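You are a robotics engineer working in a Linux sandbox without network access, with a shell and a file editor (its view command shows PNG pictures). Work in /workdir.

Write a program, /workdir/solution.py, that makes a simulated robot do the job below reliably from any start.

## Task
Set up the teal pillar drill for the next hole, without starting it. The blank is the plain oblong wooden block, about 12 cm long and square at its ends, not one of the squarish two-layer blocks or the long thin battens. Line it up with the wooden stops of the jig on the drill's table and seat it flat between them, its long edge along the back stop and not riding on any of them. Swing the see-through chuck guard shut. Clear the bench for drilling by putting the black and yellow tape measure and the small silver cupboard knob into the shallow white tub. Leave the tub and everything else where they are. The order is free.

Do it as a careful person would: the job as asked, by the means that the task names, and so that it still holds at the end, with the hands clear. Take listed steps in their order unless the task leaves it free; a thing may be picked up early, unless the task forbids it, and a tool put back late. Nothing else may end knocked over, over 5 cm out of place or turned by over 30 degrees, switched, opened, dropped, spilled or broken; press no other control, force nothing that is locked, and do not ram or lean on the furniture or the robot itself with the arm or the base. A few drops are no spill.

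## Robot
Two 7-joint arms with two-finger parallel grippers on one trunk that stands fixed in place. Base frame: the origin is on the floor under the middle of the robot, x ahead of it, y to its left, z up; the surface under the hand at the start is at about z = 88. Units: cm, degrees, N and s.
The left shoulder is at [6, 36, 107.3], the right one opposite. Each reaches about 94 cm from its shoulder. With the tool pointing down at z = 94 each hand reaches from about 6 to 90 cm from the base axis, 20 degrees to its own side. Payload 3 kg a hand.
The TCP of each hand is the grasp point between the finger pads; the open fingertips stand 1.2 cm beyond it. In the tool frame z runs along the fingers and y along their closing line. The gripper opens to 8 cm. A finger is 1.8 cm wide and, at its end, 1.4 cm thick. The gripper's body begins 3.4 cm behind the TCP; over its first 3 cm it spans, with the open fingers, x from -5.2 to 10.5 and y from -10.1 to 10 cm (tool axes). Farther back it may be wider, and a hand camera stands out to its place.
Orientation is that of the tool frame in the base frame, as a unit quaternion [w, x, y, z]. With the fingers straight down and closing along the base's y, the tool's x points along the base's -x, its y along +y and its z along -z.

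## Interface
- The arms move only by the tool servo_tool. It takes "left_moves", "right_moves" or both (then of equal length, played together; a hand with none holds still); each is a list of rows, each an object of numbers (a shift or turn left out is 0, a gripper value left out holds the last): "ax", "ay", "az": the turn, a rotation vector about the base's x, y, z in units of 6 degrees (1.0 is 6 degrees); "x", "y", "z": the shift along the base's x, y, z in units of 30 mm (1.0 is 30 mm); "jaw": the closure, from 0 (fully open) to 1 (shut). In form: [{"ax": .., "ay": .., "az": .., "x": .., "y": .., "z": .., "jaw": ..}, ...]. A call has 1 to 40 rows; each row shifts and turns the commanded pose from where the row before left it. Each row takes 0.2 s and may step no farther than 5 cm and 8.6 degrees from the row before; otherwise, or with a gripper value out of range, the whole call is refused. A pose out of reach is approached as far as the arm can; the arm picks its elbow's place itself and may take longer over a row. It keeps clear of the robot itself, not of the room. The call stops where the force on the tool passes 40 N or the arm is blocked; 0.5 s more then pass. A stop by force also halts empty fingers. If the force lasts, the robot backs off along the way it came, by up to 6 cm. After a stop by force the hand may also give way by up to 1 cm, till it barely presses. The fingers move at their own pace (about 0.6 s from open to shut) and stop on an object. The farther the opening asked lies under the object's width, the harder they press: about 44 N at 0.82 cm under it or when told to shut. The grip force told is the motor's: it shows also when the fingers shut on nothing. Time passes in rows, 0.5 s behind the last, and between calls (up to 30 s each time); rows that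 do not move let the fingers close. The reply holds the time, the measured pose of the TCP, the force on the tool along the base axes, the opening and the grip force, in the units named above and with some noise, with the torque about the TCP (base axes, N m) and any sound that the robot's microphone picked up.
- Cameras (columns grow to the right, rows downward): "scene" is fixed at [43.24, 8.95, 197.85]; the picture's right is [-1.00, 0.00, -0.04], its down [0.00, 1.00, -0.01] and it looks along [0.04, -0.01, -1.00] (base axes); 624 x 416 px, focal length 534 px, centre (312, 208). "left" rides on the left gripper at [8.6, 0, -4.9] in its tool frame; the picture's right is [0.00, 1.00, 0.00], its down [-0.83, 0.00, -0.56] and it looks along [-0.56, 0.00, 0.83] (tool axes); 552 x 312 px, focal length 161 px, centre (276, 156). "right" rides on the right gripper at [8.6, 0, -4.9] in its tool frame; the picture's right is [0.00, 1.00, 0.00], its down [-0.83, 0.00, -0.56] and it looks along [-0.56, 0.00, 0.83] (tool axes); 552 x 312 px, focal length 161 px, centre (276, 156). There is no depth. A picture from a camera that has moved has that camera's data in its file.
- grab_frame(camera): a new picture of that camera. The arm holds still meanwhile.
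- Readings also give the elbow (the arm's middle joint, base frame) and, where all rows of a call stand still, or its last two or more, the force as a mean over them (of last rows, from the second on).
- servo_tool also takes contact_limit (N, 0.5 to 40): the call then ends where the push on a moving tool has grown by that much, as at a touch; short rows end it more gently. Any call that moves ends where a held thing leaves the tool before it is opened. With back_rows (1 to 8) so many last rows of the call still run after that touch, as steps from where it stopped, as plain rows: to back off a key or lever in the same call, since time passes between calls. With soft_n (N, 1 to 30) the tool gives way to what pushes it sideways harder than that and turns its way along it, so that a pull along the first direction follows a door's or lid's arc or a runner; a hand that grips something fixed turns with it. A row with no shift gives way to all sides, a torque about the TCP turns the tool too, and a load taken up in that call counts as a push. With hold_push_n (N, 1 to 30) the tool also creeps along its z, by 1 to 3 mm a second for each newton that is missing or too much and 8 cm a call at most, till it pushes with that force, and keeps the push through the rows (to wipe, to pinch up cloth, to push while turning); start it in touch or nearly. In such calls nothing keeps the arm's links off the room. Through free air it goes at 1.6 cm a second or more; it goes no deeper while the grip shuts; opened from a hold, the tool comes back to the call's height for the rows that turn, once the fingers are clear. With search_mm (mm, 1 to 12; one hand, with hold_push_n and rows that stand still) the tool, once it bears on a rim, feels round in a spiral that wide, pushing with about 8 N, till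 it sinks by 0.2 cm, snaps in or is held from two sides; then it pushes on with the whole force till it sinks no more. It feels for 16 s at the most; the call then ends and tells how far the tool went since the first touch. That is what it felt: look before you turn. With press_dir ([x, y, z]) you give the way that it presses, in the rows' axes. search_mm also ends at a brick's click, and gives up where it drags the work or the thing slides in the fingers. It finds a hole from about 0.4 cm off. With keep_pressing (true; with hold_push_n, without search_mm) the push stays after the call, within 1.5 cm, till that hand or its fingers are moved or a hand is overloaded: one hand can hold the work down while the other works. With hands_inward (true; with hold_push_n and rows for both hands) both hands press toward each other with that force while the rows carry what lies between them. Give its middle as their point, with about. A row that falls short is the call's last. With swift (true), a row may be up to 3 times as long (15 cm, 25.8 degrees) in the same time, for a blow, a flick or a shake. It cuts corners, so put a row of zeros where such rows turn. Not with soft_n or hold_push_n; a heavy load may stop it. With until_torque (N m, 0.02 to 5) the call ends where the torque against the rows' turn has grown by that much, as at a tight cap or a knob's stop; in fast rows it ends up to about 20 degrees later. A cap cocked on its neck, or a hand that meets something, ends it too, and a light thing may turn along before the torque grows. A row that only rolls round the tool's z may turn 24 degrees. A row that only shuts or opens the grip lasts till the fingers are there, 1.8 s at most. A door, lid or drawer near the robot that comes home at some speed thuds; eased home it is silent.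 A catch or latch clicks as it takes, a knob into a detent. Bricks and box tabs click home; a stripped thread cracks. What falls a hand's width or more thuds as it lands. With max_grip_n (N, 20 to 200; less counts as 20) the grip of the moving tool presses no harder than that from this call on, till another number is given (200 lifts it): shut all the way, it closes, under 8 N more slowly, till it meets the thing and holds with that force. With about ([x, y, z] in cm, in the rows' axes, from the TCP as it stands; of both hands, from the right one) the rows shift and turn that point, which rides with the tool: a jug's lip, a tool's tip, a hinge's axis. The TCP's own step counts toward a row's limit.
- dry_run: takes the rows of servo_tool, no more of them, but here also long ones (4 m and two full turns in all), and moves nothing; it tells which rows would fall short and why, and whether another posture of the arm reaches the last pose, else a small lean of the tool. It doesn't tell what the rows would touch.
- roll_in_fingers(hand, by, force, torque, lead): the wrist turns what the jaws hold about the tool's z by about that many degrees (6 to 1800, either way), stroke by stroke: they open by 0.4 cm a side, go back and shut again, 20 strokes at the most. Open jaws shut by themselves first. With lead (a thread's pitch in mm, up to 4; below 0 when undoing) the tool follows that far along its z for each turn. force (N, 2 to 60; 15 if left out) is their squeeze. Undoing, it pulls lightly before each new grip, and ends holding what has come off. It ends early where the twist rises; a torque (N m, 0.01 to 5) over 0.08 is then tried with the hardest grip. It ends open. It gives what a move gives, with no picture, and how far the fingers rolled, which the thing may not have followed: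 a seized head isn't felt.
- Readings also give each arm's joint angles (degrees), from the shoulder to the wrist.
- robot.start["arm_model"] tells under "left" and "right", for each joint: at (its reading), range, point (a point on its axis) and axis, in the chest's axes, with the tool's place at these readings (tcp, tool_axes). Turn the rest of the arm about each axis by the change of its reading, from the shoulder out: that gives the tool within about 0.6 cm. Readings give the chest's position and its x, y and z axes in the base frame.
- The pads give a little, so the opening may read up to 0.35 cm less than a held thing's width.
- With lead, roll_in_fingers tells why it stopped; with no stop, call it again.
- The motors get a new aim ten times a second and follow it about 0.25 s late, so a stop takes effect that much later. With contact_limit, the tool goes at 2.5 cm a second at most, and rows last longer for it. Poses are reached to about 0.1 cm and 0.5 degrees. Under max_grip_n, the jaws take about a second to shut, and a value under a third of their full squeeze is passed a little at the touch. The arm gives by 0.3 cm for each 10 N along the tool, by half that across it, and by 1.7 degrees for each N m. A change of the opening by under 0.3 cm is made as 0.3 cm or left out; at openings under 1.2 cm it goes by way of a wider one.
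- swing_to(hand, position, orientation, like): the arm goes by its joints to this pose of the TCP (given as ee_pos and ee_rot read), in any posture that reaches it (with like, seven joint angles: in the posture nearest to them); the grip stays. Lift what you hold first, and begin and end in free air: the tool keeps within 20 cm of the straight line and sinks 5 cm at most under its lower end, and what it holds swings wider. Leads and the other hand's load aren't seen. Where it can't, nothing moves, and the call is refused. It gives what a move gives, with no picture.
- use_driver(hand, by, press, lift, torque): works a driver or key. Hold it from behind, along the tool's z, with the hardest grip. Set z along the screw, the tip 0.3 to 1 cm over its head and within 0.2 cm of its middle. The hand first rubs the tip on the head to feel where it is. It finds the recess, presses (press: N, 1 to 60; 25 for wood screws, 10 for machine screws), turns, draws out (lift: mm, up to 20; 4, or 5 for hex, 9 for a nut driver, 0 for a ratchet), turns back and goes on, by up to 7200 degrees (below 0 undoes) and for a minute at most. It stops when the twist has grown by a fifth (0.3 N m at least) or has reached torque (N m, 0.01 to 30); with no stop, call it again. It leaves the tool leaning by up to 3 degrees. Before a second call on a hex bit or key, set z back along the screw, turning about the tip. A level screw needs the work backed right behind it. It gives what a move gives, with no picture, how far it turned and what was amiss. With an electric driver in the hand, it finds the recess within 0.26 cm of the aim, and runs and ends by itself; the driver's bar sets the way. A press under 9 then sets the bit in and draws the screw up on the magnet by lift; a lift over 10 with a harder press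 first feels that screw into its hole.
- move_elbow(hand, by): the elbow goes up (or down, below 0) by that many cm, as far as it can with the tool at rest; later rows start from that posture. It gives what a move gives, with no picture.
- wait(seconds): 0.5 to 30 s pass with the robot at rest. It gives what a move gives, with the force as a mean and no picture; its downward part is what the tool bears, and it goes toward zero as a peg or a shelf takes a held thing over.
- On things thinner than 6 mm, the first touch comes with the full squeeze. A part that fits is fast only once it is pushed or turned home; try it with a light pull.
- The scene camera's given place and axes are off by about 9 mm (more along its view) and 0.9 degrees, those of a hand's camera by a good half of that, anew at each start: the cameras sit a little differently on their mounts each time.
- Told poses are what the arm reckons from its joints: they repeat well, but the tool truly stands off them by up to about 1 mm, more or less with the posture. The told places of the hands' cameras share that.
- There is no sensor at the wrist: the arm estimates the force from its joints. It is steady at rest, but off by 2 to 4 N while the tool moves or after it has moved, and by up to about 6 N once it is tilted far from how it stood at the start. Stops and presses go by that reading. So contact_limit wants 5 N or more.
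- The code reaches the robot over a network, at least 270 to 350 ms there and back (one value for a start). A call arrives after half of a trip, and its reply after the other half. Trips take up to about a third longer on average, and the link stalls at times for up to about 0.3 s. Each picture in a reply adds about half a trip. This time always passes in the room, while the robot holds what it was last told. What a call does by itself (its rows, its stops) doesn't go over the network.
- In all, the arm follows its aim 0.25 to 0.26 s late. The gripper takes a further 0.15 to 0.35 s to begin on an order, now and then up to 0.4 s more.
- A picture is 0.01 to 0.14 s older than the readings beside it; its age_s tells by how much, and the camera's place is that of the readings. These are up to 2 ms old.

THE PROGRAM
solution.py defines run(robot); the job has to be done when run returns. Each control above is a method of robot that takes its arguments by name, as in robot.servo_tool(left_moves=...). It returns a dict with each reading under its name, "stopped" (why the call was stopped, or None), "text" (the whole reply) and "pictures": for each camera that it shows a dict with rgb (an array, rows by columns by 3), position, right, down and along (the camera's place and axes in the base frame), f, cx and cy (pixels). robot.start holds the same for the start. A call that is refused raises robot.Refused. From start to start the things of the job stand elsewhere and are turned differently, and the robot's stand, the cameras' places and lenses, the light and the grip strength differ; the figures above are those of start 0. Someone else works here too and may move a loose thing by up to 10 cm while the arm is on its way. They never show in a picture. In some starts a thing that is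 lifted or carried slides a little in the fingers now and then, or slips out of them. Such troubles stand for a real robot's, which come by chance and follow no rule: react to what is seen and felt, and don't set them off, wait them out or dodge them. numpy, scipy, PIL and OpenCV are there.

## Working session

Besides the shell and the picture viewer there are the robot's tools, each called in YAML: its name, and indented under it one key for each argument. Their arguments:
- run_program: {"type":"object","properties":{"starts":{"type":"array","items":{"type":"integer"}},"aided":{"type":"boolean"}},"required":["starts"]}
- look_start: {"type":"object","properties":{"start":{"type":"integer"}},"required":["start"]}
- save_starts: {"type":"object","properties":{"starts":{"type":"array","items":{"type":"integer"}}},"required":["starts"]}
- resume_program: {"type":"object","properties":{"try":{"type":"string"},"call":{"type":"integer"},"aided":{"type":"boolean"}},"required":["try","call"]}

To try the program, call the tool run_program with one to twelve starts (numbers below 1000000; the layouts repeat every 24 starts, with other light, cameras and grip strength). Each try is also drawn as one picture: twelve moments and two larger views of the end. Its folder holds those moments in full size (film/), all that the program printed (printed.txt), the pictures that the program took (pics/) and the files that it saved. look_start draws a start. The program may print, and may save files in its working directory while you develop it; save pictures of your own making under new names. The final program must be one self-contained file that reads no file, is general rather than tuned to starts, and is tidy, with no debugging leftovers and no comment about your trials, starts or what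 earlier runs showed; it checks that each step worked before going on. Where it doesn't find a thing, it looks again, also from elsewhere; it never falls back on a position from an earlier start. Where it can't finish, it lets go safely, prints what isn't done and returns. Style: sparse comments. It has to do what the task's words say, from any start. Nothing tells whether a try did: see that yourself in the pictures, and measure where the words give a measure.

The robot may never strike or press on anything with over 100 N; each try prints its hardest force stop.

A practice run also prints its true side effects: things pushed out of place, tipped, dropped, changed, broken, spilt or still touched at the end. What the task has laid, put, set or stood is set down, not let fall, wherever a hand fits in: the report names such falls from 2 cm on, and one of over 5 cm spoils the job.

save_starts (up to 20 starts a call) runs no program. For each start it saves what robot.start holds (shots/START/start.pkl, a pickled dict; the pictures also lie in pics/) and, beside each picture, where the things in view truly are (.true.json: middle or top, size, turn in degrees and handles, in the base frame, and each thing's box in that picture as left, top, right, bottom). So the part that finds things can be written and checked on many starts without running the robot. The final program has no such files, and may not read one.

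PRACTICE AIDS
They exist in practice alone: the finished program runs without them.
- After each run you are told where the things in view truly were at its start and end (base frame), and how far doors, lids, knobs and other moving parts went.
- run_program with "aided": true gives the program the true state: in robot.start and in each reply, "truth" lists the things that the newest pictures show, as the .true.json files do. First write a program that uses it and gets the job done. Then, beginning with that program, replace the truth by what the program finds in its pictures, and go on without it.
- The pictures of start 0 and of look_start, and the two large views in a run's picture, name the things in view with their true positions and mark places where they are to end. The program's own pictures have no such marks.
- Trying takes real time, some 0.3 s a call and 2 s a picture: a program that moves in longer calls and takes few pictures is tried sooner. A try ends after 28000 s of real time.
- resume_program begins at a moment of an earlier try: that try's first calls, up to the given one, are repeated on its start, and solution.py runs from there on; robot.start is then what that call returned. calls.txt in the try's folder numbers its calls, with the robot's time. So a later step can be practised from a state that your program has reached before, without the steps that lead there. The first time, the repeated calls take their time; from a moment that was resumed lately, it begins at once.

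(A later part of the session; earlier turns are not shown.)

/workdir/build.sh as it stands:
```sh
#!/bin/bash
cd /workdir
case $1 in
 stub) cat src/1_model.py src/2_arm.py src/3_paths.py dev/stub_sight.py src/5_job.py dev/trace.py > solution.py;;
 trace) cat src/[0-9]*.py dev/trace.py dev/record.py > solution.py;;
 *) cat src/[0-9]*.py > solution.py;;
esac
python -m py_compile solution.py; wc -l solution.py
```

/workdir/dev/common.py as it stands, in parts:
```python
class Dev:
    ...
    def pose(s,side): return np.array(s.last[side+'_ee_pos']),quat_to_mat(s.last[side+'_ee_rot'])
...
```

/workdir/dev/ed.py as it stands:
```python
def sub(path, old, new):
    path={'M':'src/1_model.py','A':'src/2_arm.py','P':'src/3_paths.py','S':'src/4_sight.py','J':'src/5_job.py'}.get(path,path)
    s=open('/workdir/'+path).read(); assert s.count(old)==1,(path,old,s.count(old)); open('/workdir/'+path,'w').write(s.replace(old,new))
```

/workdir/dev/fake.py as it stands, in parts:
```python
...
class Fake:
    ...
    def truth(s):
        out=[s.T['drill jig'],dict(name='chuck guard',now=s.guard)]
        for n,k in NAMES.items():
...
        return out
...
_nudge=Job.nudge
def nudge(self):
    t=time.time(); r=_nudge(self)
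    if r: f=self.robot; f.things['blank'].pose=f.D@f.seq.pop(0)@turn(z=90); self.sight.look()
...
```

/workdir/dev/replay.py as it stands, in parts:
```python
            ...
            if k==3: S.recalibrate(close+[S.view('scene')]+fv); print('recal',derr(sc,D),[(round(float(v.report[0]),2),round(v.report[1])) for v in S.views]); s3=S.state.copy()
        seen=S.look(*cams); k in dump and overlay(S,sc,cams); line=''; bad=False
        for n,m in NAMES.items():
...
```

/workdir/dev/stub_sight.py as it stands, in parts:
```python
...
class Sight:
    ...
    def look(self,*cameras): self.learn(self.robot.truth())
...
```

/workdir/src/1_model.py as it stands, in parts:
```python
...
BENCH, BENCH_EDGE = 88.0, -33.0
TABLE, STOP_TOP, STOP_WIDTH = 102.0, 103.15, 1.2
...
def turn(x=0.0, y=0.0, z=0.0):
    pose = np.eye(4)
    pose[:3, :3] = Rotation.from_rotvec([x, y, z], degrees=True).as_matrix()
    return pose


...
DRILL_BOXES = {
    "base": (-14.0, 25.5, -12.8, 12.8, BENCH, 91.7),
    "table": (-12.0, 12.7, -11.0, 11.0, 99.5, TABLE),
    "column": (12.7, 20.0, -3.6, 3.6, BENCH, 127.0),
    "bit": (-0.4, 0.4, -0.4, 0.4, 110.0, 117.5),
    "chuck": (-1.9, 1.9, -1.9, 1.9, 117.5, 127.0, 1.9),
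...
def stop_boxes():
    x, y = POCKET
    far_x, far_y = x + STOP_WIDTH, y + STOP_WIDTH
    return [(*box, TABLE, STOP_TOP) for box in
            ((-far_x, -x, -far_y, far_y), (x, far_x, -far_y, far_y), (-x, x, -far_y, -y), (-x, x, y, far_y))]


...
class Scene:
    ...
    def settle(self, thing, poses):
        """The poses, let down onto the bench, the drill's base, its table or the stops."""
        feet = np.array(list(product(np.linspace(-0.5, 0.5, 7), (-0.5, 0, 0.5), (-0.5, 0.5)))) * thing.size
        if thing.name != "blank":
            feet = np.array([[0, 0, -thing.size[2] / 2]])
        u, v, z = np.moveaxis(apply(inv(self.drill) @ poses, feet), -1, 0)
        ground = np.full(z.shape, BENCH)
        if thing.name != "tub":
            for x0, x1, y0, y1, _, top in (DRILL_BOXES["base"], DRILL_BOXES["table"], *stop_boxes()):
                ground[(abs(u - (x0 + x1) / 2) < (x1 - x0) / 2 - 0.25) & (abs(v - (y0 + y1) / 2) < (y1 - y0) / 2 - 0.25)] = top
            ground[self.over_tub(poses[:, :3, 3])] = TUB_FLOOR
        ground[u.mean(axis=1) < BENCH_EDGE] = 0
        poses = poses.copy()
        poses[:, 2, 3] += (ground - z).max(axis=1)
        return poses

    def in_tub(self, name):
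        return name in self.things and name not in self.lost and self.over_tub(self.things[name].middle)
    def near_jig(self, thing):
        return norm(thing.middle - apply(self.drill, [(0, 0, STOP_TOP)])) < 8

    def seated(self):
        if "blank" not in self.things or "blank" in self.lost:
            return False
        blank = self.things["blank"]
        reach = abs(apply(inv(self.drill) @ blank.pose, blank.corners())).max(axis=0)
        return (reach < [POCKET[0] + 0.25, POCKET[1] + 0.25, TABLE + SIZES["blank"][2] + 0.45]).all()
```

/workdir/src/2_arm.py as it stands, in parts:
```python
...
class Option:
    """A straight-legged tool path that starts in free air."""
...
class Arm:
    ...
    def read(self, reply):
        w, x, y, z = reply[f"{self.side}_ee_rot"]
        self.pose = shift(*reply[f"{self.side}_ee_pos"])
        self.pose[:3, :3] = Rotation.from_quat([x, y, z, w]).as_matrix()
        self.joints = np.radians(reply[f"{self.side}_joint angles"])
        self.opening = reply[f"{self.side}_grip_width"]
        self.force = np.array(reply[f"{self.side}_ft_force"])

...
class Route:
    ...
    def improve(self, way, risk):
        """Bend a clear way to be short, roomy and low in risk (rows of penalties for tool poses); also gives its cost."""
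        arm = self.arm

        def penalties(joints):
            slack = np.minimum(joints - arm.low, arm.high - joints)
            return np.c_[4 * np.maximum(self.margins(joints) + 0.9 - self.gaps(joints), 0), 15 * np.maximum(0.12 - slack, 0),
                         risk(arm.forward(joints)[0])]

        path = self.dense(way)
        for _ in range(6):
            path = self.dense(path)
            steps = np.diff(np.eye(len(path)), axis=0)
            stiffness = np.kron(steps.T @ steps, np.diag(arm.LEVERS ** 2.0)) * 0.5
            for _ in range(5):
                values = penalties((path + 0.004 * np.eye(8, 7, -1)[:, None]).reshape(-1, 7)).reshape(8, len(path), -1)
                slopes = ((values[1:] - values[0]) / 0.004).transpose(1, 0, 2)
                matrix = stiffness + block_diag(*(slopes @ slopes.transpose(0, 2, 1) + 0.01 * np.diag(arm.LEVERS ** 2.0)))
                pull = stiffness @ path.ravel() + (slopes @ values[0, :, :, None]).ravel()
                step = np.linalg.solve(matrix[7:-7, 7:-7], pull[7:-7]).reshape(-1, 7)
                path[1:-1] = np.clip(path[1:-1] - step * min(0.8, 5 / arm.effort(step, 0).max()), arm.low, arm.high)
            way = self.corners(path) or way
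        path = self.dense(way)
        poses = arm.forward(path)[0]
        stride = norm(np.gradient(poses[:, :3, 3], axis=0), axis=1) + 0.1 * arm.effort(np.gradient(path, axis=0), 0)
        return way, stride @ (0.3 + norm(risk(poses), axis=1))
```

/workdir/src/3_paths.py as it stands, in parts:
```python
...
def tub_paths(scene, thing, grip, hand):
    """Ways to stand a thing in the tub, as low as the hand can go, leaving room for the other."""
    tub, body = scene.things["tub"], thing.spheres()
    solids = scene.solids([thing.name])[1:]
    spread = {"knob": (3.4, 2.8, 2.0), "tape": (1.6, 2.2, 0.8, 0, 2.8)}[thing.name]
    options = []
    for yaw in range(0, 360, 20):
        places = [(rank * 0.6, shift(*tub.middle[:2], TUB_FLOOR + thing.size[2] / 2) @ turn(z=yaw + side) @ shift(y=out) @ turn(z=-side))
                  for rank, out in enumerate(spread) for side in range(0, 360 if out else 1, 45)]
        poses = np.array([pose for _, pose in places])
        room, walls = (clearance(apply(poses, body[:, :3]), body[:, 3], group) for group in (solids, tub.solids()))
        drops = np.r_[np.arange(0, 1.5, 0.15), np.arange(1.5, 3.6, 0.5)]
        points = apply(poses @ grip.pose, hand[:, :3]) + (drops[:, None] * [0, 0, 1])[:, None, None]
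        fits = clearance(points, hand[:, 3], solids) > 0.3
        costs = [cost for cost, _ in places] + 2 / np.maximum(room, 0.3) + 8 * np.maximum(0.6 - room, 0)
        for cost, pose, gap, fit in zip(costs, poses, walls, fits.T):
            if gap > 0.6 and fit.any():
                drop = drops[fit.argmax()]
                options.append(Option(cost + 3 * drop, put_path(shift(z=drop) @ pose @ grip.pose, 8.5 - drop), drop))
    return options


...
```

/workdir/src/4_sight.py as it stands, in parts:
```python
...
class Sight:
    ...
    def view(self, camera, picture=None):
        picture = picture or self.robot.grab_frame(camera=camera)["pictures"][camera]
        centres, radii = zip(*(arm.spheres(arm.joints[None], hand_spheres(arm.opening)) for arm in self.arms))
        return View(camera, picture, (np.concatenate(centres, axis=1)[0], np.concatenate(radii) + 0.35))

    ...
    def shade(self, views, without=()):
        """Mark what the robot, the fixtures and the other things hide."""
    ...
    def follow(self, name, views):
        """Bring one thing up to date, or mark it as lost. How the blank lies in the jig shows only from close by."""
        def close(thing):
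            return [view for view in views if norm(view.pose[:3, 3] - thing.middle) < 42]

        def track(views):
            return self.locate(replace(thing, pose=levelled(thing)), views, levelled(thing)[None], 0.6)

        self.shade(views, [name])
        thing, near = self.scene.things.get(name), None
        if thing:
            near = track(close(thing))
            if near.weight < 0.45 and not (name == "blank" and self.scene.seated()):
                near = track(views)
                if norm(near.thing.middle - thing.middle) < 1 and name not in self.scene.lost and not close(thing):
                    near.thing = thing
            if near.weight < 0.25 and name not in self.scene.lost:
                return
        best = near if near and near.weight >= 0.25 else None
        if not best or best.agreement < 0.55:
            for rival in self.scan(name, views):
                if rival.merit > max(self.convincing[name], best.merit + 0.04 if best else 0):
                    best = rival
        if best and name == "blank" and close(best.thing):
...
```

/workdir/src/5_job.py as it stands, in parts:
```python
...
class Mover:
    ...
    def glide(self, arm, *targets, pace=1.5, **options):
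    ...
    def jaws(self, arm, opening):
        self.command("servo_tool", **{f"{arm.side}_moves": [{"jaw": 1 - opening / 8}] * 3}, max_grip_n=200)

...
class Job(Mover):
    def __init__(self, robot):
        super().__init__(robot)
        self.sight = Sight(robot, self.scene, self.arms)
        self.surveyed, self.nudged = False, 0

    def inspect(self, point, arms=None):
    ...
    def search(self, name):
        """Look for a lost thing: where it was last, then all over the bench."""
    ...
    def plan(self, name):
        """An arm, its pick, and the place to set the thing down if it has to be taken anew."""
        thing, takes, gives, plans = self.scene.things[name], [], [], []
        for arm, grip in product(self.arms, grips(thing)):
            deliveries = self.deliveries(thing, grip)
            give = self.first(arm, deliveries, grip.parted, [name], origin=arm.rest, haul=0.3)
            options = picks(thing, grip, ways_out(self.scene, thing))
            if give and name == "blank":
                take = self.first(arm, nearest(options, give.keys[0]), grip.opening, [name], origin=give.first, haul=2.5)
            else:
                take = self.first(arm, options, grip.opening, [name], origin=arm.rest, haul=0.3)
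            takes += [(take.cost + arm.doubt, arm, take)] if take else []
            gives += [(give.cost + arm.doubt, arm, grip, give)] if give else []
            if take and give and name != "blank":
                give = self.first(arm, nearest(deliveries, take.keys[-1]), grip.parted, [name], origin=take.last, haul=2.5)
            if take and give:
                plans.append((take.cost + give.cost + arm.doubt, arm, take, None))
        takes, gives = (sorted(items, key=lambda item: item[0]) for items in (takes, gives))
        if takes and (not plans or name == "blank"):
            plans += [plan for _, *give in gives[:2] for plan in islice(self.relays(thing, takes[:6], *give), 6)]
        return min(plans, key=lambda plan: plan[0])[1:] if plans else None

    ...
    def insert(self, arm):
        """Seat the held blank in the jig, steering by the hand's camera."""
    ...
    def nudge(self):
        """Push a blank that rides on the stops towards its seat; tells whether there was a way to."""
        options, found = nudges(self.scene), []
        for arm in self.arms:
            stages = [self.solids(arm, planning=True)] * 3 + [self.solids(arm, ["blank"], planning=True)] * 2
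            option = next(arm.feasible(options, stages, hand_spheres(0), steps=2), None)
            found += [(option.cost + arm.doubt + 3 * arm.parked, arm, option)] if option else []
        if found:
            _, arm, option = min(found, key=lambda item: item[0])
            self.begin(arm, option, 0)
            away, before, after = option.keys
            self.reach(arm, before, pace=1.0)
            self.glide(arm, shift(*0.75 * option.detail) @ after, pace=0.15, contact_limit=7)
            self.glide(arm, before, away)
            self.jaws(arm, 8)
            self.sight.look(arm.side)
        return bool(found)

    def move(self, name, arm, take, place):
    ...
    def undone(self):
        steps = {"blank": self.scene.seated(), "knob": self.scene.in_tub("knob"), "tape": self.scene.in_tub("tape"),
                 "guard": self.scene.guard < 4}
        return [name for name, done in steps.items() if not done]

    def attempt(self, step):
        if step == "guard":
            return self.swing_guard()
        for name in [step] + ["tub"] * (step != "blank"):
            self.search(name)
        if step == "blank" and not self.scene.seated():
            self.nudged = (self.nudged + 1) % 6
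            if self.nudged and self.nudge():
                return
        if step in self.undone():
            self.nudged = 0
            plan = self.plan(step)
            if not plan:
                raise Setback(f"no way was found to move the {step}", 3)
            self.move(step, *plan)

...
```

View /workdir/view/m.png

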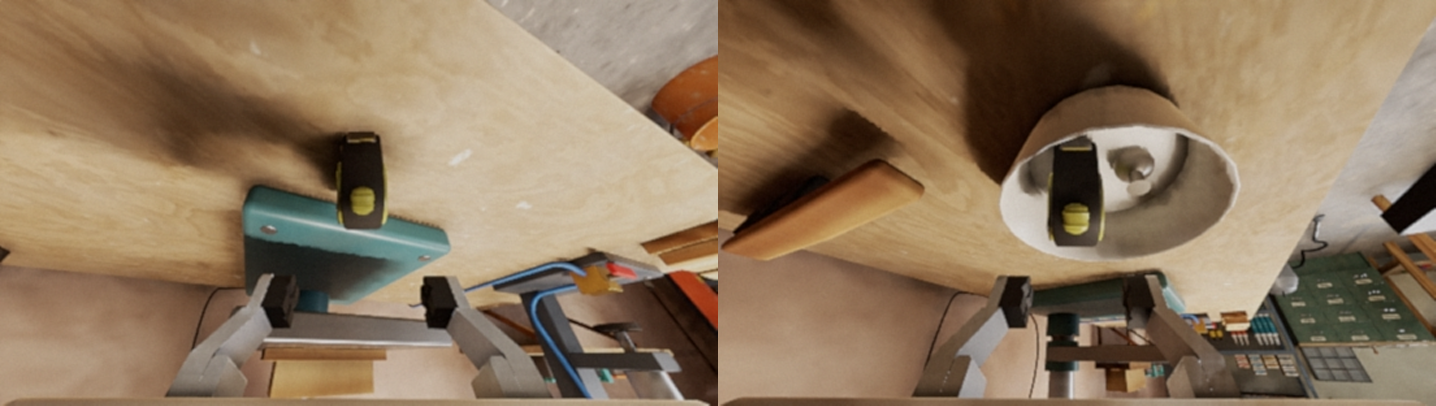

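```bash
cd /workdir && python - <<'E'
import sys; sys.path.insert(0,'dev')
from ed import sub
sub('S','''        """Bring one thing up to date, or mark it as lost. How the blank lies in the jig shows only from close by."""
''','''        """Bring one thing up to date, or mark it as lost. How the blank lies in the jig shows only from close above."""
''')
sub('S','''        self.shade(views, [name])
        thing, near = self.scene.things.get(name), None
        if thing:
''','''        self.shade(views, [name])
        thing, near = self.scene.things.get(name), None
        if thing and self.scene.near_jig(thing):
            views = [view for view in views if view.pose[2, 3] > STOP_TOP + 6]
        if not views:
            return
        if thing:
''')
sub('M','''        ground = np.full(z.shape, BENCH)
        if thing.name != "tub":
            for x0, x1, y0, y1, _, top in (DRILL_BOXES["base"], DRILL_BOXES["table"], *stop_boxes()):
                ground[(abs(u - (x0 + x1) / 2) < (x1 - x0) / 2 - 0.25) & (abs(v - (y0 + y1) / 2) < (y1 - y0) / 2 - 0.25)] = top
''','''        ground = np.full(z.shape, BENCH)

        def over(box, u, v):
            x0, x1, y0, y1 = np.add(box[:4], [0.25, -0.25] * 2)
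            return (x0 < u) & (u < x1) & (y0 < v) & (v < y1)

        if thing.name != "tub":
            balanced = over(DRILL_BOXES["table"], u.mean(axis=1), v.mean(axis=1))[:, None]
            for box in (DRILL_BOXES["base"], DRILL_BOXES["table"], *stop_boxes()):
                ground[over(box, u, v) & (balanced | (box[5] < TABLE))] = box[5]
''')
sub('J','''        self.surveyed, self.nudged = False, 0
''','''        self.surveyed = False
''')
sub('J','''            self.glide(arm, before, away)
            self.jaws(arm, 8)
            self.sight.look(arm.side)
        return bool(found)
''','''            self.scene.lost.add("blank")
            self.glide(arm, before, away)
            self.search("blank")
        return bool(found)
''')
sub('J','''        if step == "blank" and not self.scene.seated():
            self.nudged = (self.nudged + 1) % 6
            if self.nudged and self.nudge():
                return
        if step in self.undone():
            self.nudged = 0
''','''        for _ in range(5):
            if step != "blank" or self.scene.seated() or not self.nudge():
                break
        if step in self.undone():
''')
sub('P','''Option(cost + 3 * drop, put_path''','''Option(cost + 3 * drop + 25 * (drop > 1.6), put_path''')
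sub('J','''        if takes and (not plans or name == "blank"):
''','''        if takes and (name == "blank" or all(plan[0] > 25 for plan in plans)):
''')
E
cat dev/fake.py | head -80; cat dev/stub_sight.py
```

```text
exec(open('/workdir/dev/lib.py').read())
import time,re
exec(open('/workdir/dev/stub_sight.py').read())
class Fake:
    fake=True
    class Refused(Exception): pass
    def __init__(s,i,rng=None):
        s.start=start_of(i); T=truth_of(i); s.D=true_drill(T); s.guard=90.; s.T=T
        s.arms={k:Arm(k,s.start) for k in('left','right')}
        for a in s.arms.values(): a.pose=a.forward(a.joints[None])[0][0]; a.low=a.low-np.radians(4); a.high=a.high+np.radians(4); a.held=None
        s.things={k:Thing(k,shift(*T[n]['centre'])@turn(z=T[n]['yaw']),SIZES[k]) for n,k in NAMES.items()}
        s.start['truth']=s.truth(); s.calls=0
    def truth(s):
        out=[s.T['drill jig'],dict(name='chuck guard',now=s.guard)]
        for n,k in NAMES.items():
            t=s.things[k]; out.append(dict(name=n,pose=t.pose,centre=t.middle.tolist(),yaw=heading(t.pose),foot_top_z=[0,t.size[2]]))
        return out
    def reply(s,stopped=None):
        r=dict(stopped=stopped,text='click' if s.guard<1 else ''); s.calls+=1
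        for k,a in s.arms.items():
            if a.held: a.held[0].pose=a.pose@a.held[1]
            x,y,z,w=Rotation.from_matrix(a.pose[:3,:3]).as_quat()
            r.update({k+'_ee_pos':a.pose[:3,3].tolist(),k+'_ee_rot':[w,x,y,z],k+'_joint angles':np.degrees(a.joints),k+'_grip_width':a.opening,k+'_ft_force':[0,0,0]})
        return r
    def grab_frame(s,camera): return dict(truth=s.truth())
    def wait(s,seconds): return s.reply()
    def swing_to(s,hand,position,orientation,like):
        a=s.arms[hand]; a.joints=np.radians(like); s.trail.append(a.joints); a.pose=a.forward(a.joints[None])[0][0]; return s.reply()
    def servo_tool(s,left_moves=None,right_moves=None,**o):
        a=s.arms['left' if left_moves else 'right']; pose=a.pose.copy()
        for r in left_moves or right_moves:
            if 'jaw' in r:
                w=8*(1-r['jaw'])
                if a.held and w>a.opening+.3:
                    t=a.held[0]; a.held=None; t.pose=shift(*t.middle)@turn(z=heading(t.pose)); p=(inv(s.D)@t.pose)[:3,3]
                    if abs(p[:2]).max()<1 and abs((inv(s.D)@t.pose)[0,0])<.03: t.pose=s.D@shift(0,0,104.2)@turn(z=90)
                    elif abs(p[:2]).max()<3: t.pose[2,3]=105.35; s.seq=[shift(-.5,0,104.7)@turn(z=-4)@turn(y=12),shift(0,.4,104.8)@turn(x=5.5),shift(0,-.4,104.8)@turn(x=-5.5),shift(0,0,104.2)]
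                    else: t.pose[2,3]=88+t.size[2]/2+.7*(norm(t.middle[:2]-s.things['tub'].middle[:2])<7)
                    print('      release',t.name,p.round(1))
                if not a.held:
                    for t in s.things.values():
                        if norm(t.middle-a.pose[:3,3])<(5.5 if t.name=='blank' else 2) and w<t.size[1] and t.name!='tub': a.held=(t,inv(a.pose)@t.pose)
                a.opening=max(w,a.held[0].size[1] if a.held else 0); continue
            pose[:3,3]+=3*np.array([r['x'],r['y'],r['z']]); pose[:3,:3]=turn(*(6*np.array([r['ax'],r['ay'],r['az']])))[:3,:3]@pose[:3,:3]
            q,ok=a.inverse(pose[None],a.joints[None],10); a.joints=q[0]; a.pose=a.forward(q)[0][0]
            if not ok[0]: print('      SHORT',norm(a.pose[:3,3]-pose[:3,3]).round(2),np.degrees(q[0]).round())
            if a.opening<.1:
                tip=apply(inv(s.D@shift(*HINGE))@a.pose,[(x,y,1.2) for x in(-.9,.9) for y in (-1.4,1.4)])
                if 113<tip[0,2]<126 and norm(tip[:,:2],axis=1).min()<15: s.guard=max(0,min(s.guard,np.degrees(np.arctan2(-tip[:,0],-tip[:,1])).min()+(2 if norm(tip[:,:2],axis=1).mean()<11 else -13)))
        return s.reply()
def trace(cls,name,fmt):
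    f=getattr(cls,name)
    def g(self,*a,**k):
        t=time.time(); r=f(self,*a,**k); print('  ',name,fmt(self,a,r),f'{time.time()-t:.1f}s',flush=True); return r
    setattr(cls,name,g)
def show_plan(self,a,r):
    if not r: return f'{a[0]} NONE'
    arm,take,place=r; g=take.detail; return f"{a[0]} {arm.side} cost {take.cost:.1f} grip {g.pose[:3,3].round(1)} tilt {np.degrees(np.arctan2(g.pose[0,2],-g.pose[2,2])):.0f} relay {None if place is None else ((inv(self.scene.drill)@place)[:2,3].round(),round(heading(inv(self.scene.drill)@place)))}"
trace(Job,'plan',show_plan); trace(Job,'swing_guard',lambda s,a,r:s.scene.guard); trace(Job,'survey',lambda s,a,r:'')
_nudge=Job.nudge
def nudge(self):
    t=time.time(); r=_nudge(self)
    if r: f=self.robot; f.things['blank'].pose=f.D@f.seq.pop(0)@turn(z=90); self.sight.look()
    if r: print('   nudge',r,[(a.side,(inv(self.scene.drill)@a.pose)[:3,2:].T.round(2).tolist()) for a in self.arms if not a.parked],f'{time.time()-t:.1f}s'); return r
Job.nudge=nudge
_travel=Mover.travel
def travel(self,arm,goal):
    t=time.time(); self.robot.trail=[arm.joints]; _travel(self,arm,goal)
    if arm.load:
        q=np.concatenate([np.linspace(a,b,12) for a,b in zip(self.robot.trail,self.robot.trail[1:])]); L=inv(self.scene.drill)@arm.forward(q)[0]@inv(arm.grip.pose); p=L[:,:3,3]
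        ds=norm(np.gradient(p,axis=0),axis=1); h=p[:,2]-88-arm.load.size[2]/2; ins=p[:,0]+33
        print(f'      carry {arm.load.name} {arm.side} n {len(self.robot.trail)-1} len {ds.sum():.0f} hmax {h.max():.0f} umin {p[:,0].min():.0f} risky {ds[ins<0.6*h].sum():.0f} tilt {np.degrees(np.arccos(L[:,2,2].clip(-1,1))).max():.0f} {time.time()-t:.0f}s')
Mover.travel=travel
_first=Mover.first
def first(self,arm,options,*a,**k):
    r=_first(self,arm,options,*a,**k)
    if r and isinstance(r.detail,Insertion) and arm.load: print('      ',arm.side,r.detail,round(r.cost,1))
    return r
Mover.first=first
_print=print; seen_setbacks=[]
TRUE_NAMES={'fixing block':'blank','tape measure':'tape','cupboard knob':'knob','shallow white tub':'tub'}
class Sight:
    def __init__(self, robot, scene, arms):
        self.robot, self.scene, self.arms, self.views, self.convincing = robot, scene, arms, [0], dict.fromkeys(SIZES, 1)
    def learn(self, truth):
        T={t['name']:t for t in truth}
        j=T['drill jig']; self.scene.drill=shift(*j['top'][:2])@turn(z=j['yaw']+90)
        self.scene.guard=T['chuck guard']['now']
        held=[a.load.name for a in self.arms if a.load]
        for n,k in TRUE_NAMES.items():
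            t=T[n]; pose=t['pose'].copy(); size=SIZES[k]
            if k in('knob','tub'): pose=shift(*t['centre'])
            if k in held: self.held=pose; continue
            self.scene.things[k]=Thing(k,pose,size); self.scene.lost.discard(k)
    def find_drill(self, pictures): self.look(); return True
    def recalibrate(self, views): pass
    def look(self,*cameras): self.learn(self.robot.truth())
    def blank_in_hand(self,arm):
        self.look(); return min((inv(self.held@turn(z=a))@arm.pose for a in (0,180)),key=lambda g:norm(g-arm.grip.pose))
```

```bash
cd /workdir && python - <<'E'
s=open('dev/fake.py').read()
s=s.replace("""    t=time.time(); r=_nudge(self)
    if r: f=self.robot; f.things['blank'].pose=f.D@f.seq.pop(0)@turn(z=90); self.sight.look()
""","""    t=time.time(); self.robot.pending=True; r=_nudge(self); self.robot.pending=False
""")
s=s.replace("""    def truth(s):
""","""    def truth(s):
        if getattr(s,'pending',0): s.pending=False; s.things['blank'].pose=s.D@s.seq.pop(0)@turn(z=90)
""")
open('dev/fake.py','w').write(s)
E
(OMP_NUM_THREADS=1 timeout 500 python dev/fake.py 18 > /tmp/f4.txt 2>&1 & OMP_NUM_THREADS=1 timeout 500 python dev/replay.py runs/012_start6 runs/012_start18 > /tmp/f6.txt 2>&1; wait); cat /tmp/f4.txt /tmp/f6.txt | cut -c1-200
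```

```text
== start 18
   survey  0.9s
   plan blank right cost 24.3 grip [-4.9  0.   1. ] tilt 52 relay (array([ -7., -30.]), 140) 3.1s
      carry blank right n 2 len 9 hmax 5 umin -7 risky 0 tilt 5 0s
      release blank [ -8.3 -31.1  89.8]
   plan blank right cost 3.7 grip [3.  0.  0.6] tilt -25 relay (array([ -7., -30.]), 140) 6.3s
      carry blank right n 1 len 2 hmax 5 umin -8 risky 0 tilt 0 0s
      release blank [ -7.  -30.   89.8]
   plan blank left cost 10.8 grip [-4.8  0.   1. ] tilt 62 relay None 7.1s
       left Insertion(side=1, front=0, roll=4, askew=11) 55.1
      carry blank left n 14 len 79 hmax 19 umin -24 risky 0 tilt 15 5s
      release blank [ -1.5  -0.2 105.4]
   nudge True [('left', [[0.83, 0.48, -0.28], [-18.36, -9.98, 124.78]])] 1.1s
   nudge True [('left', [[0.83, 0.48, -0.28], [-17.4, -9.76, 124.13]])] 1.1s
   nudge True [('left', [[0.48, -0.83, -0.28], [-9.76, 17.3, 124.23]])] 0.9s
   nudge True [('left', [[0.83, 0.48, -0.28], [-16.9, -10.16, 124.23]])] 1.8s
   plan knob left cost 3.3 grip [0.  0.  0.3] tilt -30 relay (array([-20., -26.]), 0) 7.9s
      carry knob left n 10 len 47 hmax 11 umin -29 risky 0 tilt 15 1s
      release knob [-20.  -26.   88.9]
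   plan knob right cost 1.4 grip [0.  0.  0.1] tilt 0 relay None 4.4s
      carry knob right n 2 len 19 hmax 10 umin -20 risky 0 tilt 2 0s
      release knob [-17.6 -43.   90.5]
   plan tape right cost 11.4 grip [0.8 0.  1.1] tilt -35 relay None 4.9s
      carry tape right n 6 len 54 hmax 10 umin -30 risky 4 tilt 3 1s
      release tape [-14.4 -47.1  91.3]
   swing_guard 0 0.5s
The drill is set up.
  calls 248 54s
===== runs/012_start6
drill True 47 [0.23 0.   0.29] [0.99, 0.91, 0.99]
Traceback (most recent call last):
  File "/workdir/dev/replay.py", line 43, in <module>
    if n not in T or m not in seen: continue
                     ^^^^^^^^^^^^^
TypeError: argument of type 'NoneType' is not iterable
```

```bash
cd /workdir && sed -i 's/seen=S.look(\*cams);/S.look(*cams); seen=[m for m in S.reports if S.reports[m][1]];/' dev/replay.py && (OMP_NUM_THREADS=1 timeout 500 python dev/replay.py runs/012_start18 > /tmp/f4.txt 2>&1 & OMP_NUM_THREADS=1 timeout 500 python dev/replay.py runs/012_start6 > /tmp/f6.txt 2>&1; wait); cat /tmp/f4.txt /tmp/f6.txt | cut -c1-200; ./build.sh trace
```

```text
===== runs/012_start18
drill True 42 [-0.03 -0.19 -0.09] [0.99, 0.95, 0.89]
recal [ 0.03 -0.12 -0.07] [(0.94, 3), (0.96, 10), (1.0, 0), (0.99, 2), (0.98, 0), (0.89, 3)]
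14 l  | blank a0.73 w0.9 e0.9 y1* BAD (12.0, 4.4, 4.4) [ -0.55   0.2  105.97] 0.993 | tape a0.68 w0.4 e0.2 y3 | knob a0.61 w0.8 e0.1 | tub a0.72 w0.9 e0.1 0.4s
17 ls  | blank LOST | tape a0.81 w0.6 e0.1 y-3 | knob a0.71 w0.8 e0.4 | tub a0.82 w1.3 e0.0 1.4s
18 l  | blank LOST | tape a0.57 w0.4 e0.1 y-2 | knob a0.75 w0.8 e0.7 BAD (3.4, 3.4, 2.7) [-24.25   3.23  89.35] 1.000 | tub a0.85 w0.4 e0.0 0.6s
19 ls  | blank LOST | tape a0.72 w0.8 e0.1 y-1 | tub a0.90 w0.8 e0.0 1.3s
20 l  | blank LOST | tub a0.89 w0.9 e0.2 0.6s
21 rs  | blank LOST | tape a0.76 w0.9 e0.4 y0 | tub a0.93 w0.3 e0.2 1.5s
bad 9 hand max err [0.06 0.06 0.1  0.43 0.41 0.04] state change [ 0.14  0.09  0.05  0.3  -0.16  0.02 -0.21  0.11 -0.13  0.24  0.24 -0.12] drill [ 0.05 -0.02  0.  ] 47s
===== runs/012_start6
drill True 47 [0.23 0.   0.29] [0.99, 0.91, 0.99]
recal [0.04 0.07 0.16] [(0.98, 2), (0.99, 5), (1.0, 1), (0.99, 0), (0.93, 0), (0.99, 1)]
bad 0 hand max err [0.07 0.16 0.14 0.3  0.06 0.08] state change [ 0.01  0.17 -0.02  0.37 -0.01  0.12 -0.06 -0.1  -0.04 -0.2   0.08  0.09] drill [0.05 0.06 0.08] 45s
1863 solution.py
```

run_program:
  starts: [15,16,19,21,2,3,9,11]
  aided: true

```text
start 15: the program ran to its end; ended at 290 s after 120 calls; force stops 0; side effects: none; picture: runs/013_start15/film.png
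truly, at the start (base frame, cm): fixing block middle [82.0, -5.0, 90.2], turned -26.0 degrees; drill jig top [81.0, 20.0, 102.0], turned -90.0 degrees; chuck guard middle [65.0, 26.6, 120.4], turned to 90.0 degrees (shut 0.0, open 100.0); tape measure middle [58.1, 6.4, 91.3], turned 72.0 degrees; shallow white tub middle [64.1, -29.5, 90.8], turned 106.0 degrees; cupboard knob middle [52.1, 14.2, 89.3], turned -58.0 degrees; drill start button middle [71.9, 22.2, 133.2], slid to -0.0 (shut 0.0, open 0.4); drill stop button middle [71.9, 17.8, 133.2], slid to -0.0 (shut 0.0, open 0.4); drill quill middle [81.0, 20.0, 128.3], slid to -0.0 (shut 0.0, open 6.5); drill feed lever middle [81.2, 9.7, 138.2], turned to -0.0 degrees (shut 0.0, open 95.0); drill chuck middle [81.0, 20.0, 120.4], turned to 0.0 degrees (shut 0.0, open 360.0)
truly, at the end (base frame, cm): fixing block middle [90.4, -1.4, 90.2], turned -24.0 degrees; drill jig top [81.0, 20.0, 102.0], turned -90.0 degrees; chuck guard middle [74.5, 18.7, 120.4], turned to 0.0 degrees (shut 0.0, open 100.0); tape measure middle [65.6, -29.7, 91.7], turned 80.0 degrees; shallow white tub middle [64.1, -29.5, 90.8], turned 106.0 degrees; cupboard knob middle [60.9, -29.1, 89.7], turned -60.0 degrees
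truly, parts that move: chuck guard turns from 0 (shut) to 100 (open) degrees: 90 at the start, 0 to 90 on the way, 0 at the end; drill start button slides from 0 (shut) to 4 (open) mm: -0 at the start, -0 to -0 on the way, -0 at the end; drill stop button slides from 0 (shut) to 4 (open) mm: -0 at the start, -0 to -0 on the way, -0 at the end; drill quill slides from 0 (shut) to 65 (open) mm: -0 at the start, -0 to -0 on the way, -0 at the end; drill feed lever turns from 0 (shut) to 95 (open) degrees: -0 at the start, -0 to -0 on the way, -0 at the end; drill chuck turns from 0 (shut) to 360 (open) degrees: 0 at the start, 0 to 0 on the way, 0 at the end; sanding disc turns from 0 (shut) to 360 (open) degrees: -0 at the start, -0 to -0 on the way, -0 at the end; air clamp valve turns from 0 (shut) to 90 (open) degrees: -0 at the start, -0 to -0 on the way, -0 at the end
Setback: the blank is not where it was
Setback: no way was found to move the blank
Setback: the tape slipped out of the fingers
Setback: no way was found to move the blank
Setback: no way was found to move the blank
Setback: no way was found to move the blank
Not done: blank

start 16: the program ran to its end; ended at 303 s after 138 calls; force stops 0; side effects: none; picture: runs/013_start16/film.png
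truly, at the start (base frame, cm): fixing block middle [60.7, 10.0, 90.2], turned 10.0 degrees; drill jig top [81.0, 20.0, 102.0], turned -90.0 degrees; chuck guard middle [65.0, 26.6, 120.4], turned to 90.0 degrees (shut 0.0, open 100.0); tape measure middle [56.4, 16.7, 91.3], turned 173.0 degrees; shallow white tub middle [58.9, -18.7, 90.8], turned 145.0 degrees; cupboard knob middle [50.8, 25.0, 89.3], turned -79.0 degrees; drill start button middle [71.9, 22.2, 133.2], slid to -0.0 (shut 0.0, open 0.4); drill stop button middle [71.9, 17.8, 133.2], slid to -0.0 (shut 0.0, open 0.4); drill quill middle [81.0, 20.0, 128.3], slid to -0.0 (shut 0.0, open 6.5); drill chuck middle [81.0, 20.0, 120.4], turned to 0.0 degrees (shut 0.0, open 360.0); drill feed lever middle [81.2, 9.7, 138.2], turned to -0.0 degrees (shut 0.0, open 95.0)
truly, at the end (base frame, cm): fixing block middle [81.2, 20.0, 104.2], turned -90.0 degrees; drill jig top [81.0, 20.0, 102.0], turned -90.0 degrees; chuck guard middle [74.5, 18.7, 120.4], turned to 0.0 degrees (shut 0.0, open 100.0); tape measure middle [58.0, -17.6, 91.7], turned 80.0 degrees; shallow white tub middle [58.9, -18.7, 90.8], turned 145.0 degrees; cupboard knob middle [62.4, -19.8, 89.7], turned -81.0 degrees
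truly, parts that move: chuck guard turns from 0 (shut) to 100 (open) degrees: 90 at the start, 0 to 90 on the way, 0 at the end; drill start button slides from 0 (shut) to 4 (open) mm: -0 at the start, -0 to -0 on the way, -0 at the end; drill stop button slides from 0 (shut) to 4 (open) mm: -0 at the start, -0 to -0 on the way, -0 at the end; drill quill slides from 0 (shut) to 65 (open) mm: -0 at the start, -0 to -0 on the way, -0 at the end; drill chuck turns from 0 (shut) to 360 (open) degrees: 0 at the start, 0 to 0 on the way, 0 at the end; drill feed lever turns from 0 (shut) to 95 (open) degrees: -0 at the start, -0 to -0 on the way, -0 at the end; clamp ram slides from 0 (shut) to 70 (open) mm: -0 at the start, -0 to -0 on the way, -0 at the end; air clamp valve turns from 0 (shut) to 90 (open) degrees: -0 at the start, -0 to -0 on the way, -0 at the end
The drill is set up.

start 19: the program ran to its end; ended at 478 s after 211 calls; force stops 0; side effects: none; picture: runs/013_start19/film.png
truly, at the start (base frame, cm): fixing block middle [71.1, -7.5, 90.2], turned -49.0 degrees; drill jig top [81.0, 20.0, 102.0], turned -90.0 degrees; chuck guard middle [65.0, 26.7, 120.4], turned to 90.0 degrees (shut 0.0, open 100.0); tape measure middle [58.7, 9.7, 91.3], turned -10.0 degrees; shallow white tub middle [64.2, -26.5, 90.8], turned 142.0 degrees; cupboard knob middle [56.6, 23.8, 89.3], turned 25.0 degrees; drill start button middle [71.9, 22.2, 133.2], slid to -0.0 (shut 0.0, open 0.4); drill stop button middle [71.9, 17.8, 133.2], slid to -0.0 (shut 0.0, open 0.4); drill quill middle [81.0, 20.0, 128.3], slid to -0.0 (shut 0.0, open 6.5); drill chuck middle [81.0, 20.0, 120.4], turned to 0.0 degrees (shut 0.0, open 360.0); drill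 feed lever middle [81.2, 9.8, 138.2], turned to -0.0 degrees (shut 0.0, open 95.0)
truly, at the end (base frame, cm): fixing block middle [81.2, 20.0, 104.2], turned -90.0 degrees; drill jig top [81.0, 20.0, 102.0], turned -90.0 degrees; chuck guard middle [74.5, 18.8, 120.4], turned to 0.0 degrees (shut 0.0, open 100.0); tape measure middle [66.5, -27.6, 91.7], turned 20.0 degrees; shallow white tub middle [64.2, -26.5, 90.8], turned 142.0 degrees; cupboard knob middle [61.9, -24.5, 89.7], turned 6.0 degrees
truly, parts that move: chuck guard turns from 0 (shut) to 100 (open) degrees: 90 at the start, 0 to 90 on the way, 0 at the end; drill start button slides from 0 (shut) to 4 (open) mm: -0 at the start, -0 to -0 on the way, -0 at the end; drill stop button slides from 0 (shut) to 4 (open) mm: -0 at the start, -0 to -0 on the way, -0 at the end; drill quill slides from 0 (shut) to 65 (open) mm: -0 at the start, -0 to -0 on the way, -0 at the end; drill chuck turns from 0 (shut) to 360 (open) degrees: 0 at the start, 0 to 0 on the way, 0 at the end; drill feed lever turns from 0 (shut) to 95 (open) degrees: -0 at the start, -0 to -0 on the way, -0 at the end; clamp ram slides from 0 (shut) to 70 (open) mm: -0 at the start, -0 to -0 on the way, -0 at the end; air clamp valve turns from 0 (shut) to 90 (open) degrees: -0 at the start, -0 to -0 on the way, -0 at the end
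Setback: the knob is not where it was
The drill is set up.

start 21: the program ran to its end; ended at 385 s after 166 calls; force stops 0; side effects: none; picture: runs/013_start21/film.png
truly, at the start (base frame, cm): fixing block middle [66.1, -7.1, 90.2], turned 21.0 degrees; drill jig top [86.0, 15.0, 102.0], turned -90.0 degrees; chuck guard middle [70.0, 21.6, 120.4], turned to 90.0 degrees (shut 0.0, open 100.0); tape measure middle [65.0, 9.0, 91.3], turned 180.0 degrees; shallow white tub middle [81.0, -21.2, 90.8], turned 175.0 degrees; cupboard knob middle [58.4, 11.6, 89.3], turned -178.0 degrees; drill start button middle [76.9, 17.2, 133.2], slid to -0.0 (shut 0.0, open 0.4); drill stop button middle [76.9, 12.8, 133.2], slid to -0.0 (shut 0.0, open 0.4); drill quill middle [86.0, 15.0, 128.3], slid to -0.0 (shut 0.0, open 6.5); drill chuck middle [86.0, 15.0, 120.4], turned to 0.0 degrees (shut 0.0, open 360.0)
truly, at the end (base frame, cm): fixing block middle [86.1, 15.0, 104.2], turned -89.0 degrees; drill jig top [86.0, 15.0, 102.0], turned -90.0 degrees; chuck guard middle [79.5, 13.7, 120.4], turned to 0.0 degrees (shut 0.0, open 100.0); tape measure middle [82.8, -19.8, 91.7], turned 140.0 degrees; shallow white tub middle [81.0, -21.2, 90.8], turned 175.0 degrees; cupboard knob middle [78.5, -21.6, 89.7], turned -177.0 degrees
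truly, parts that move: chuck guard turns from 0 (shut) to 100 (open) degrees: 90 at the start, 0 to 90 on the way, 0 at the end; drill start button slides from 0 (shut) to 4 (open) mm: -0 at the start, -0 to -0 on the way, -0 at the end; drill stop button slides from 0 (shut) to 4 (open) mm: -0 at the start, -0 to -0 on the way, -0 at the end; drill quill slides from 0 (shut) to 65 (open) mm: -0 at the start, -0 to -0 on the way, -0 at the end; drill chuck turns from 0 (shut) to 360 (open) degrees: 0 at the start, 0 to 0 on the way, 0 at the end; first block hole bottom slides from 0 (shut) to 24 (open) mm: 0 at the start, 0 to 0 on the way, 0 at the end; air clamp valve turns from 0 (shut) to 90 (open) degrees: -0 at the start, -0 to -0 on the way, -0 at the end; clamp ram slides from 0 (shut) to 70 (open) mm: -0 at the start, -0 to -0 on the way, -0 at the end
The drill is set up.

start 2: the program ran to its end; ended at 487 s after 216 calls; force stops 0; side effects: none; picture: runs/013_start2/film.png
truly, at the start (base frame, cm): fixing block middle [56.2, 52.1, 90.2], turned -165.0 degrees; drill jig top [50.2, 78.5, 102.0], turned -45.0 degrees; chuck guard middle [34.1, 71.9, 120.4], turned to 90.0 degrees (shut 0.0, open 100.0); tape measure middle [40.4, 60.7, 91.3], turned -158.0 degrees; shallow white tub middle [70.0, 45.3, 90.8], turned -130.0 degrees; cupboard knob middle [32.4, 62.0, 89.3], turned -96.0 degrees; drill stop button middle [45.3, 70.5, 133.2], slid to -0.0 (shut 0.0, open 0.4); drill start button middle [42.2, 73.6, 133.2], slid to -0.0 (shut 0.0, open 0.4); drill feed lever middle [57.6, 71.4, 138.2], turned to -0.0 degrees (shut 0.0, open 95.0); drill quill middle [50.2, 78.5, 128.3], slid to -0.0 (shut 0.0, open 6.5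); drill chuck middle [50.2, 78.5, 120.4], turned to 0.0 degrees (shut 0.0, open 360.0)
truly, at the end (base frame, cm): fixing block middle [50.5, 78.6, 104.2], turned 135.0 degrees; drill jig top [50.2, 78.5, 102.0], turned -45.0 degrees; chuck guard middle [46.5, 73.0, 120.4], turned to 0.0 degrees (shut 0.0, open 100.0); tape measure middle [71.2, 47.3, 91.7], turned -159.0 degrees; shallow white tub middle [70.0, 45.3, 90.8], turned -130.0 degrees; cupboard knob middle [68.6, 42.3, 89.7], turned -54.0 degrees; drill stop button middle [45.3, 70.5, 133.2], slid to -0.0 (shut 0.0, open 0.4); drill start button middle [42.2, 73.6, 133.2], slid to -0.0 (shut 0.0, open 0.4); drill feed lever middle [57.6, 71.4, 138.2], turned to -0.0 degrees (shut 0.0, open 95.0); drill quill middle [50.2, 78.5, 128.3], slid to -0.0 (shut 0.0, open 6.5); drill chuck middle [50.2, 78.5, 120.4], turned to 0.0 degrees (shut 0.0, open 360.0)
truly, parts that move: chuck guard turns from 0 (shut) to 100 (open) degrees: 90 at the start, 0 to 90 on the way, 0 at the end; drill stop button slides from 0 (shut) to 4 (open) mm: -0 at the start, -0 to -0 on the way, -0 at the end; drill start button slides from 0 (shut) to 4 (open) mm: -0 at the start, -0 to -0 on the way, -0 at the end; drill feed lever turns from 0 (shut) to 95 (open) degrees: -0 at the start, -0 to -0 on the way, -0 at the end; drill quill slides from 0 (shut) to 65 (open) mm: -0 at the start, -0 to -0 on the way, -0 at the end; drill chuck turns from 0 (shut) to 360 (open) degrees: 0 at the start, 0 to 0 on the way, 0 at the end; first block hole bottom slides from 0 (shut) to 24 (open) mm: 0 at the start, 0 to 0 on the way, 0 at the end; air clamp valve turns from 0 (shut) to 90 (open) degrees: -0 at the start, -0 to -0 on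 the way, -0 at the end
Setback: the blank slipped out of the fingers
Setback: the blank slipped out of the fingers
Setback: the blank slipped out of the fingers
The drill is set up.

start 3: the program ran to its end; ended at 370 s after 159 calls; force stops 0; side effects: none; picture: runs/013_start3/film.png
truly, at the start (base frame, cm): fixing block middle [59.2, -17.3, 90.2], turned -11.0 degrees; drill jig top [92.6, -21.9, 102.0], turned -135.0 degrees; chuck guard middle [86.0, -5.9, 120.4], turned to 90.0 degrees (shut 0.0, open 100.0); tape measure middle [67.9, -11.6, 91.3], turned 3.0 degrees; shallow white tub middle [74.0, -49.5, 90.8], turned 129.0 degrees; cupboard knob middle [71.5, 0.6, 89.3], turned -180.0 degrees; drill feed lever middle [85.5, -29.3, 138.2], turned to -0.0 degrees (shut 0.0, open 95.0); drill stop button middle [84.7, -17.1, 133.2], slid to -0.0 (shut 0.0, open 0.4); drill start button middle [87.8, -13.9, 133.2], slid to -0.0 (shut 0.0, open 0.4)
truly, at the end (base frame, cm): fixing block middle [92.7, -22.2, 104.2], turned 45.0 degrees; drill jig top [92.6, -21.9, 102.0], turned -135.0 degrees; chuck guard middle [87.2, -18.2, 120.4], turned to 0.0 degrees (shut 0.0, open 100.0); tape measure middle [74.9, -51.5, 91.7], turned -20.0 degrees; shallow white tub middle [74.0, -49.5, 90.8], turned 129.0 degrees; cupboard knob middle [72.3, -46.6, 89.7], turned -179.0 degrees; sanding disc middle [32.1, -81.6, 108.0], turned to -0.0 degrees (shut 0.0, open 360.0)
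truly, parts that move: chuck guard turns from 0 (shut) to 100 (open) degrees: 90 at the start, 0 to 90 on the way, 0 at the end; drill feed lever turns from 0 (shut) to 95 (open) degrees: -0 at the start, -0 to -0 on the way, -0 at the end; drill stop button slides from 0 (shut) to 4 (open) mm: -0 at the start, -0 to -0 on the way, -0 at the end; drill start button slides from 0 (shut) to 4 (open) mm: -0 at the start, -0 to -0 on the way, -0 at the end; sanding disc turns from 0 (shut) to 360 (open) degrees: -0 at the start, -0 to -0 on the way, -0 at the end; drill chuck turns from 0 (shut) to 360 (open) degrees: 0 at the start, 0 to 0 on the way, 0 at the end; drill quill slides from 0 (shut) to 65 (open) mm: -0 at the start, -0 to -0 on the way, -0 at the end; first block hole bottom slides from 0 (shut) to 24 (open) mm: 0 at the start, 0 to 0 on the way, 0 at the end
Setback: the blank is not where it was
The drill is set up.

start 9: the program ran to its end; ended at 300 s after 139 calls; force stops 0; side effects: none; picture: runs/013_start9/film.png
truly, at the start (base frame, cm): fixing block middle [50.1, -68.1, 90.2], turned -98.0 degrees; drill jig top [71.4, -57.3, 102.0], turned -135.0 degrees; chuck guard middle [64.8, -41.2, 120.4], turned to 90.0 degrees (shut 0.0, open 100.0); tape measure middle [47.0, -50.2, 91.3], turned -52.0 degrees; shallow white tub middle [36.9, -80.0, 90.8], turned -34.0 degrees; cupboard knob middle [50.2, -38.6, 89.3], turned 101.0 degrees; drill stop button middle [63.4, -52.4, 133.2], slid to -0.0 (shut 0.0, open 0.4); drill start button middle [66.6, -49.3, 133.2], slid to -0.0 (shut 0.0, open 0.4); drill feed lever middle [64.3, -64.6, 138.2], turned to -0.0 degrees (shut 0.0, open 95.0); drill quill middle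 [71.4, -57.3, 128.3], slid to -0.0 (shut 0.0, open 6.5); drill chuck middle [71.4, -57.3, 120.4], turned to 0.0 degrees (shut 0.0, open 360.0)
truly, at the end (base frame, cm): fixing block middle [71.4, -57.6, 104.2], turned -135.0 degrees; drill jig top [71.4, -57.3, 102.0], turned -135.0 degrees; chuck guard middle [66.0, -53.6, 120.4], turned to 0.0 degrees (shut 0.0, open 100.0); tape measure middle [35.5, -81.0, 91.7], turned -59.0 degrees; shallow white tub middle [36.9, -80.0, 90.8], turned -34.0 degrees; cupboard knob middle [40.3, -79.0, 89.7], turned 100.0 degrees
truly, parts that move: chuck guard turns from 0 (shut) to 100 (open) degrees: 90 at the start, 0 to 90 on the way, 0 at the end; drill stop button slides from 0 (shut) to 4 (open) mm: -0 at the start, -0 to -0 on the way, -0 at the end; drill start button slides from 0 (shut) to 4 (open) mm: -0 at the start, -0 to -0 on the way, -0 at the end; drill feed lever turns from 0 (shut) to 95 (open) degrees: -0 at the start, -0 to -0 on the way, -0 at the end; drill quill slides from 0 (shut) to 65 (open) mm: -0 at the start, -0 to -0 on the way, -0 at the end; drill chuck turns from 0 (shut) to 360 (open) degrees: 0 at the start, 0 to 0 on the way, 0 at the end; drill speed dial turns from 0 (shut) to 90 (open) degrees: 0 at the start, 0 to 0 on the way, 0 at the end; first block hole bottom slides from 0 (shut) to 24 (open) mm: 0 at the start, 0 to 0 on the way, 0 at the end
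The drill is set up.

start 11: the program did not end by itself; ended at 60 s after 20 calls; force stops 0; side effects: none; picture: runs/013_start11/film.png
truly, at the start (base frame, cm): fixing block middle [78.3, -30.1, 90.2], turned 1.0 degrees; drill jig top [92.6, -14.9, 102.0], turned -135.0 degrees; chuck guard middle [86.0, 1.2, 120.4], turned to 90.0 degrees (shut 0.0, open 100.0); tape measure middle [70.3, -9.9, 91.3], turned -140.0 degrees; shallow white tub middle [68.7, -43.3, 90.8], turned 33.0 degrees; cupboard knob middle [64.4, -0.2, 89.3], turned 13.0 degrees; drill feed lever middle [85.5, -22.2, 138.2], turned to -0.0 degrees (shut 0.0, open 95.0)
truly, at the end (base frame, cm): fixing block middle [78.3, -30.1, 90.2], turned 1.0 degrees; drill jig top [92.6, -14.9, 102.0], turned -135.0 degrees; chuck guard middle [86.0, 1.2, 120.4], turned to 90.0 degrees (shut 0.0, open 100.0); tape measure middle [70.3, -9.9, 91.3], turned -140.0 degrees; shallow white tub middle [68.7, -43.3, 90.8], turned 33.0 degrees; cupboard knob middle [64.4, -0.2, 89.3], turned 13.0 degrees; drill stop button middle [84.7, -10.0, 133.2], slid to -0.0 (shut 0.0, open 0.4); drill start button middle [87.8, -6.9, 133.2], slid to -0.0 (shut 0.0, open 0.4); drill chuck middle [92.6, -14.9, 120.4], turned to 0.0 degrees (shut 0.0, open 360.0); drill feed lever middle [85.5, -22.2, 138.2], turned to -0.0 degrees (shut 0.0, open 95.0)
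truly, parts that move: chuck guard turns from 0 (shut) to 100 (open) degrees: 90 at the start, 90 to 90 on the way, 90 at the end; drill feed lever turns from 0 (shut) to 95 (open) degrees: -0 at the start, -0 to -0 on the way, -0 at the end; drill stop button slides from 0 (shut) to 4 (open) mm: -0 at the start, -0 to -0 on the way, -0 at the end; drill quill slides from 0 (shut) to 65 (open) mm: -0 at the start, -0 to -0 on the way, -0 at the end; drill chuck turns from 0 (shut) to 360 (open) degrees: 0 at the start, 0 to 0 on the way, 0 at the end; drill start button slides from 0 (shut) to 4 (open) mm: -0 at the start, -0 to -0 on the way, -0 at the end
```

```bash
cd /workdir; ls runs/013_start11; cat runs/013_start11/printed.txt | tail -20; cut -c1-200 runs/013_start11/trace.txt | tail -12; tail -5 runs/013_start11/calls.txt
```

```text
calls.txt
film
film.png
looks.json
pics
printed.txt
solution.py
trace.txt
   16 swing l [-27.66  -0.76 115.91] w 8.01/0 F [ 1. -0. -1.] dq 1  
   17 swing l [-19.72  -9.6  115.74] w 8.01/0 F [ 0.  0. -3.] dq 1  
  [3] look ls fit 0.98,1.00 D[-0.02  0.08  0.16] |blank a0.73 w1.8 e0.1 |tape a0.70 w0.8 e0.1 |knob a0.61 w0.8 e0.1 |tub a0.85 w1.8 e0.1 g90 1.5s
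search blank
search tape
search knob
search tub
search blank
nudge
plan blank
pick right blank
park left
16 39.4 s swing_to
17 40.9 s swing_to
18 41.2 s grab_frame
19 41.7 s grab_frame
20 60.3 s swing_to
```

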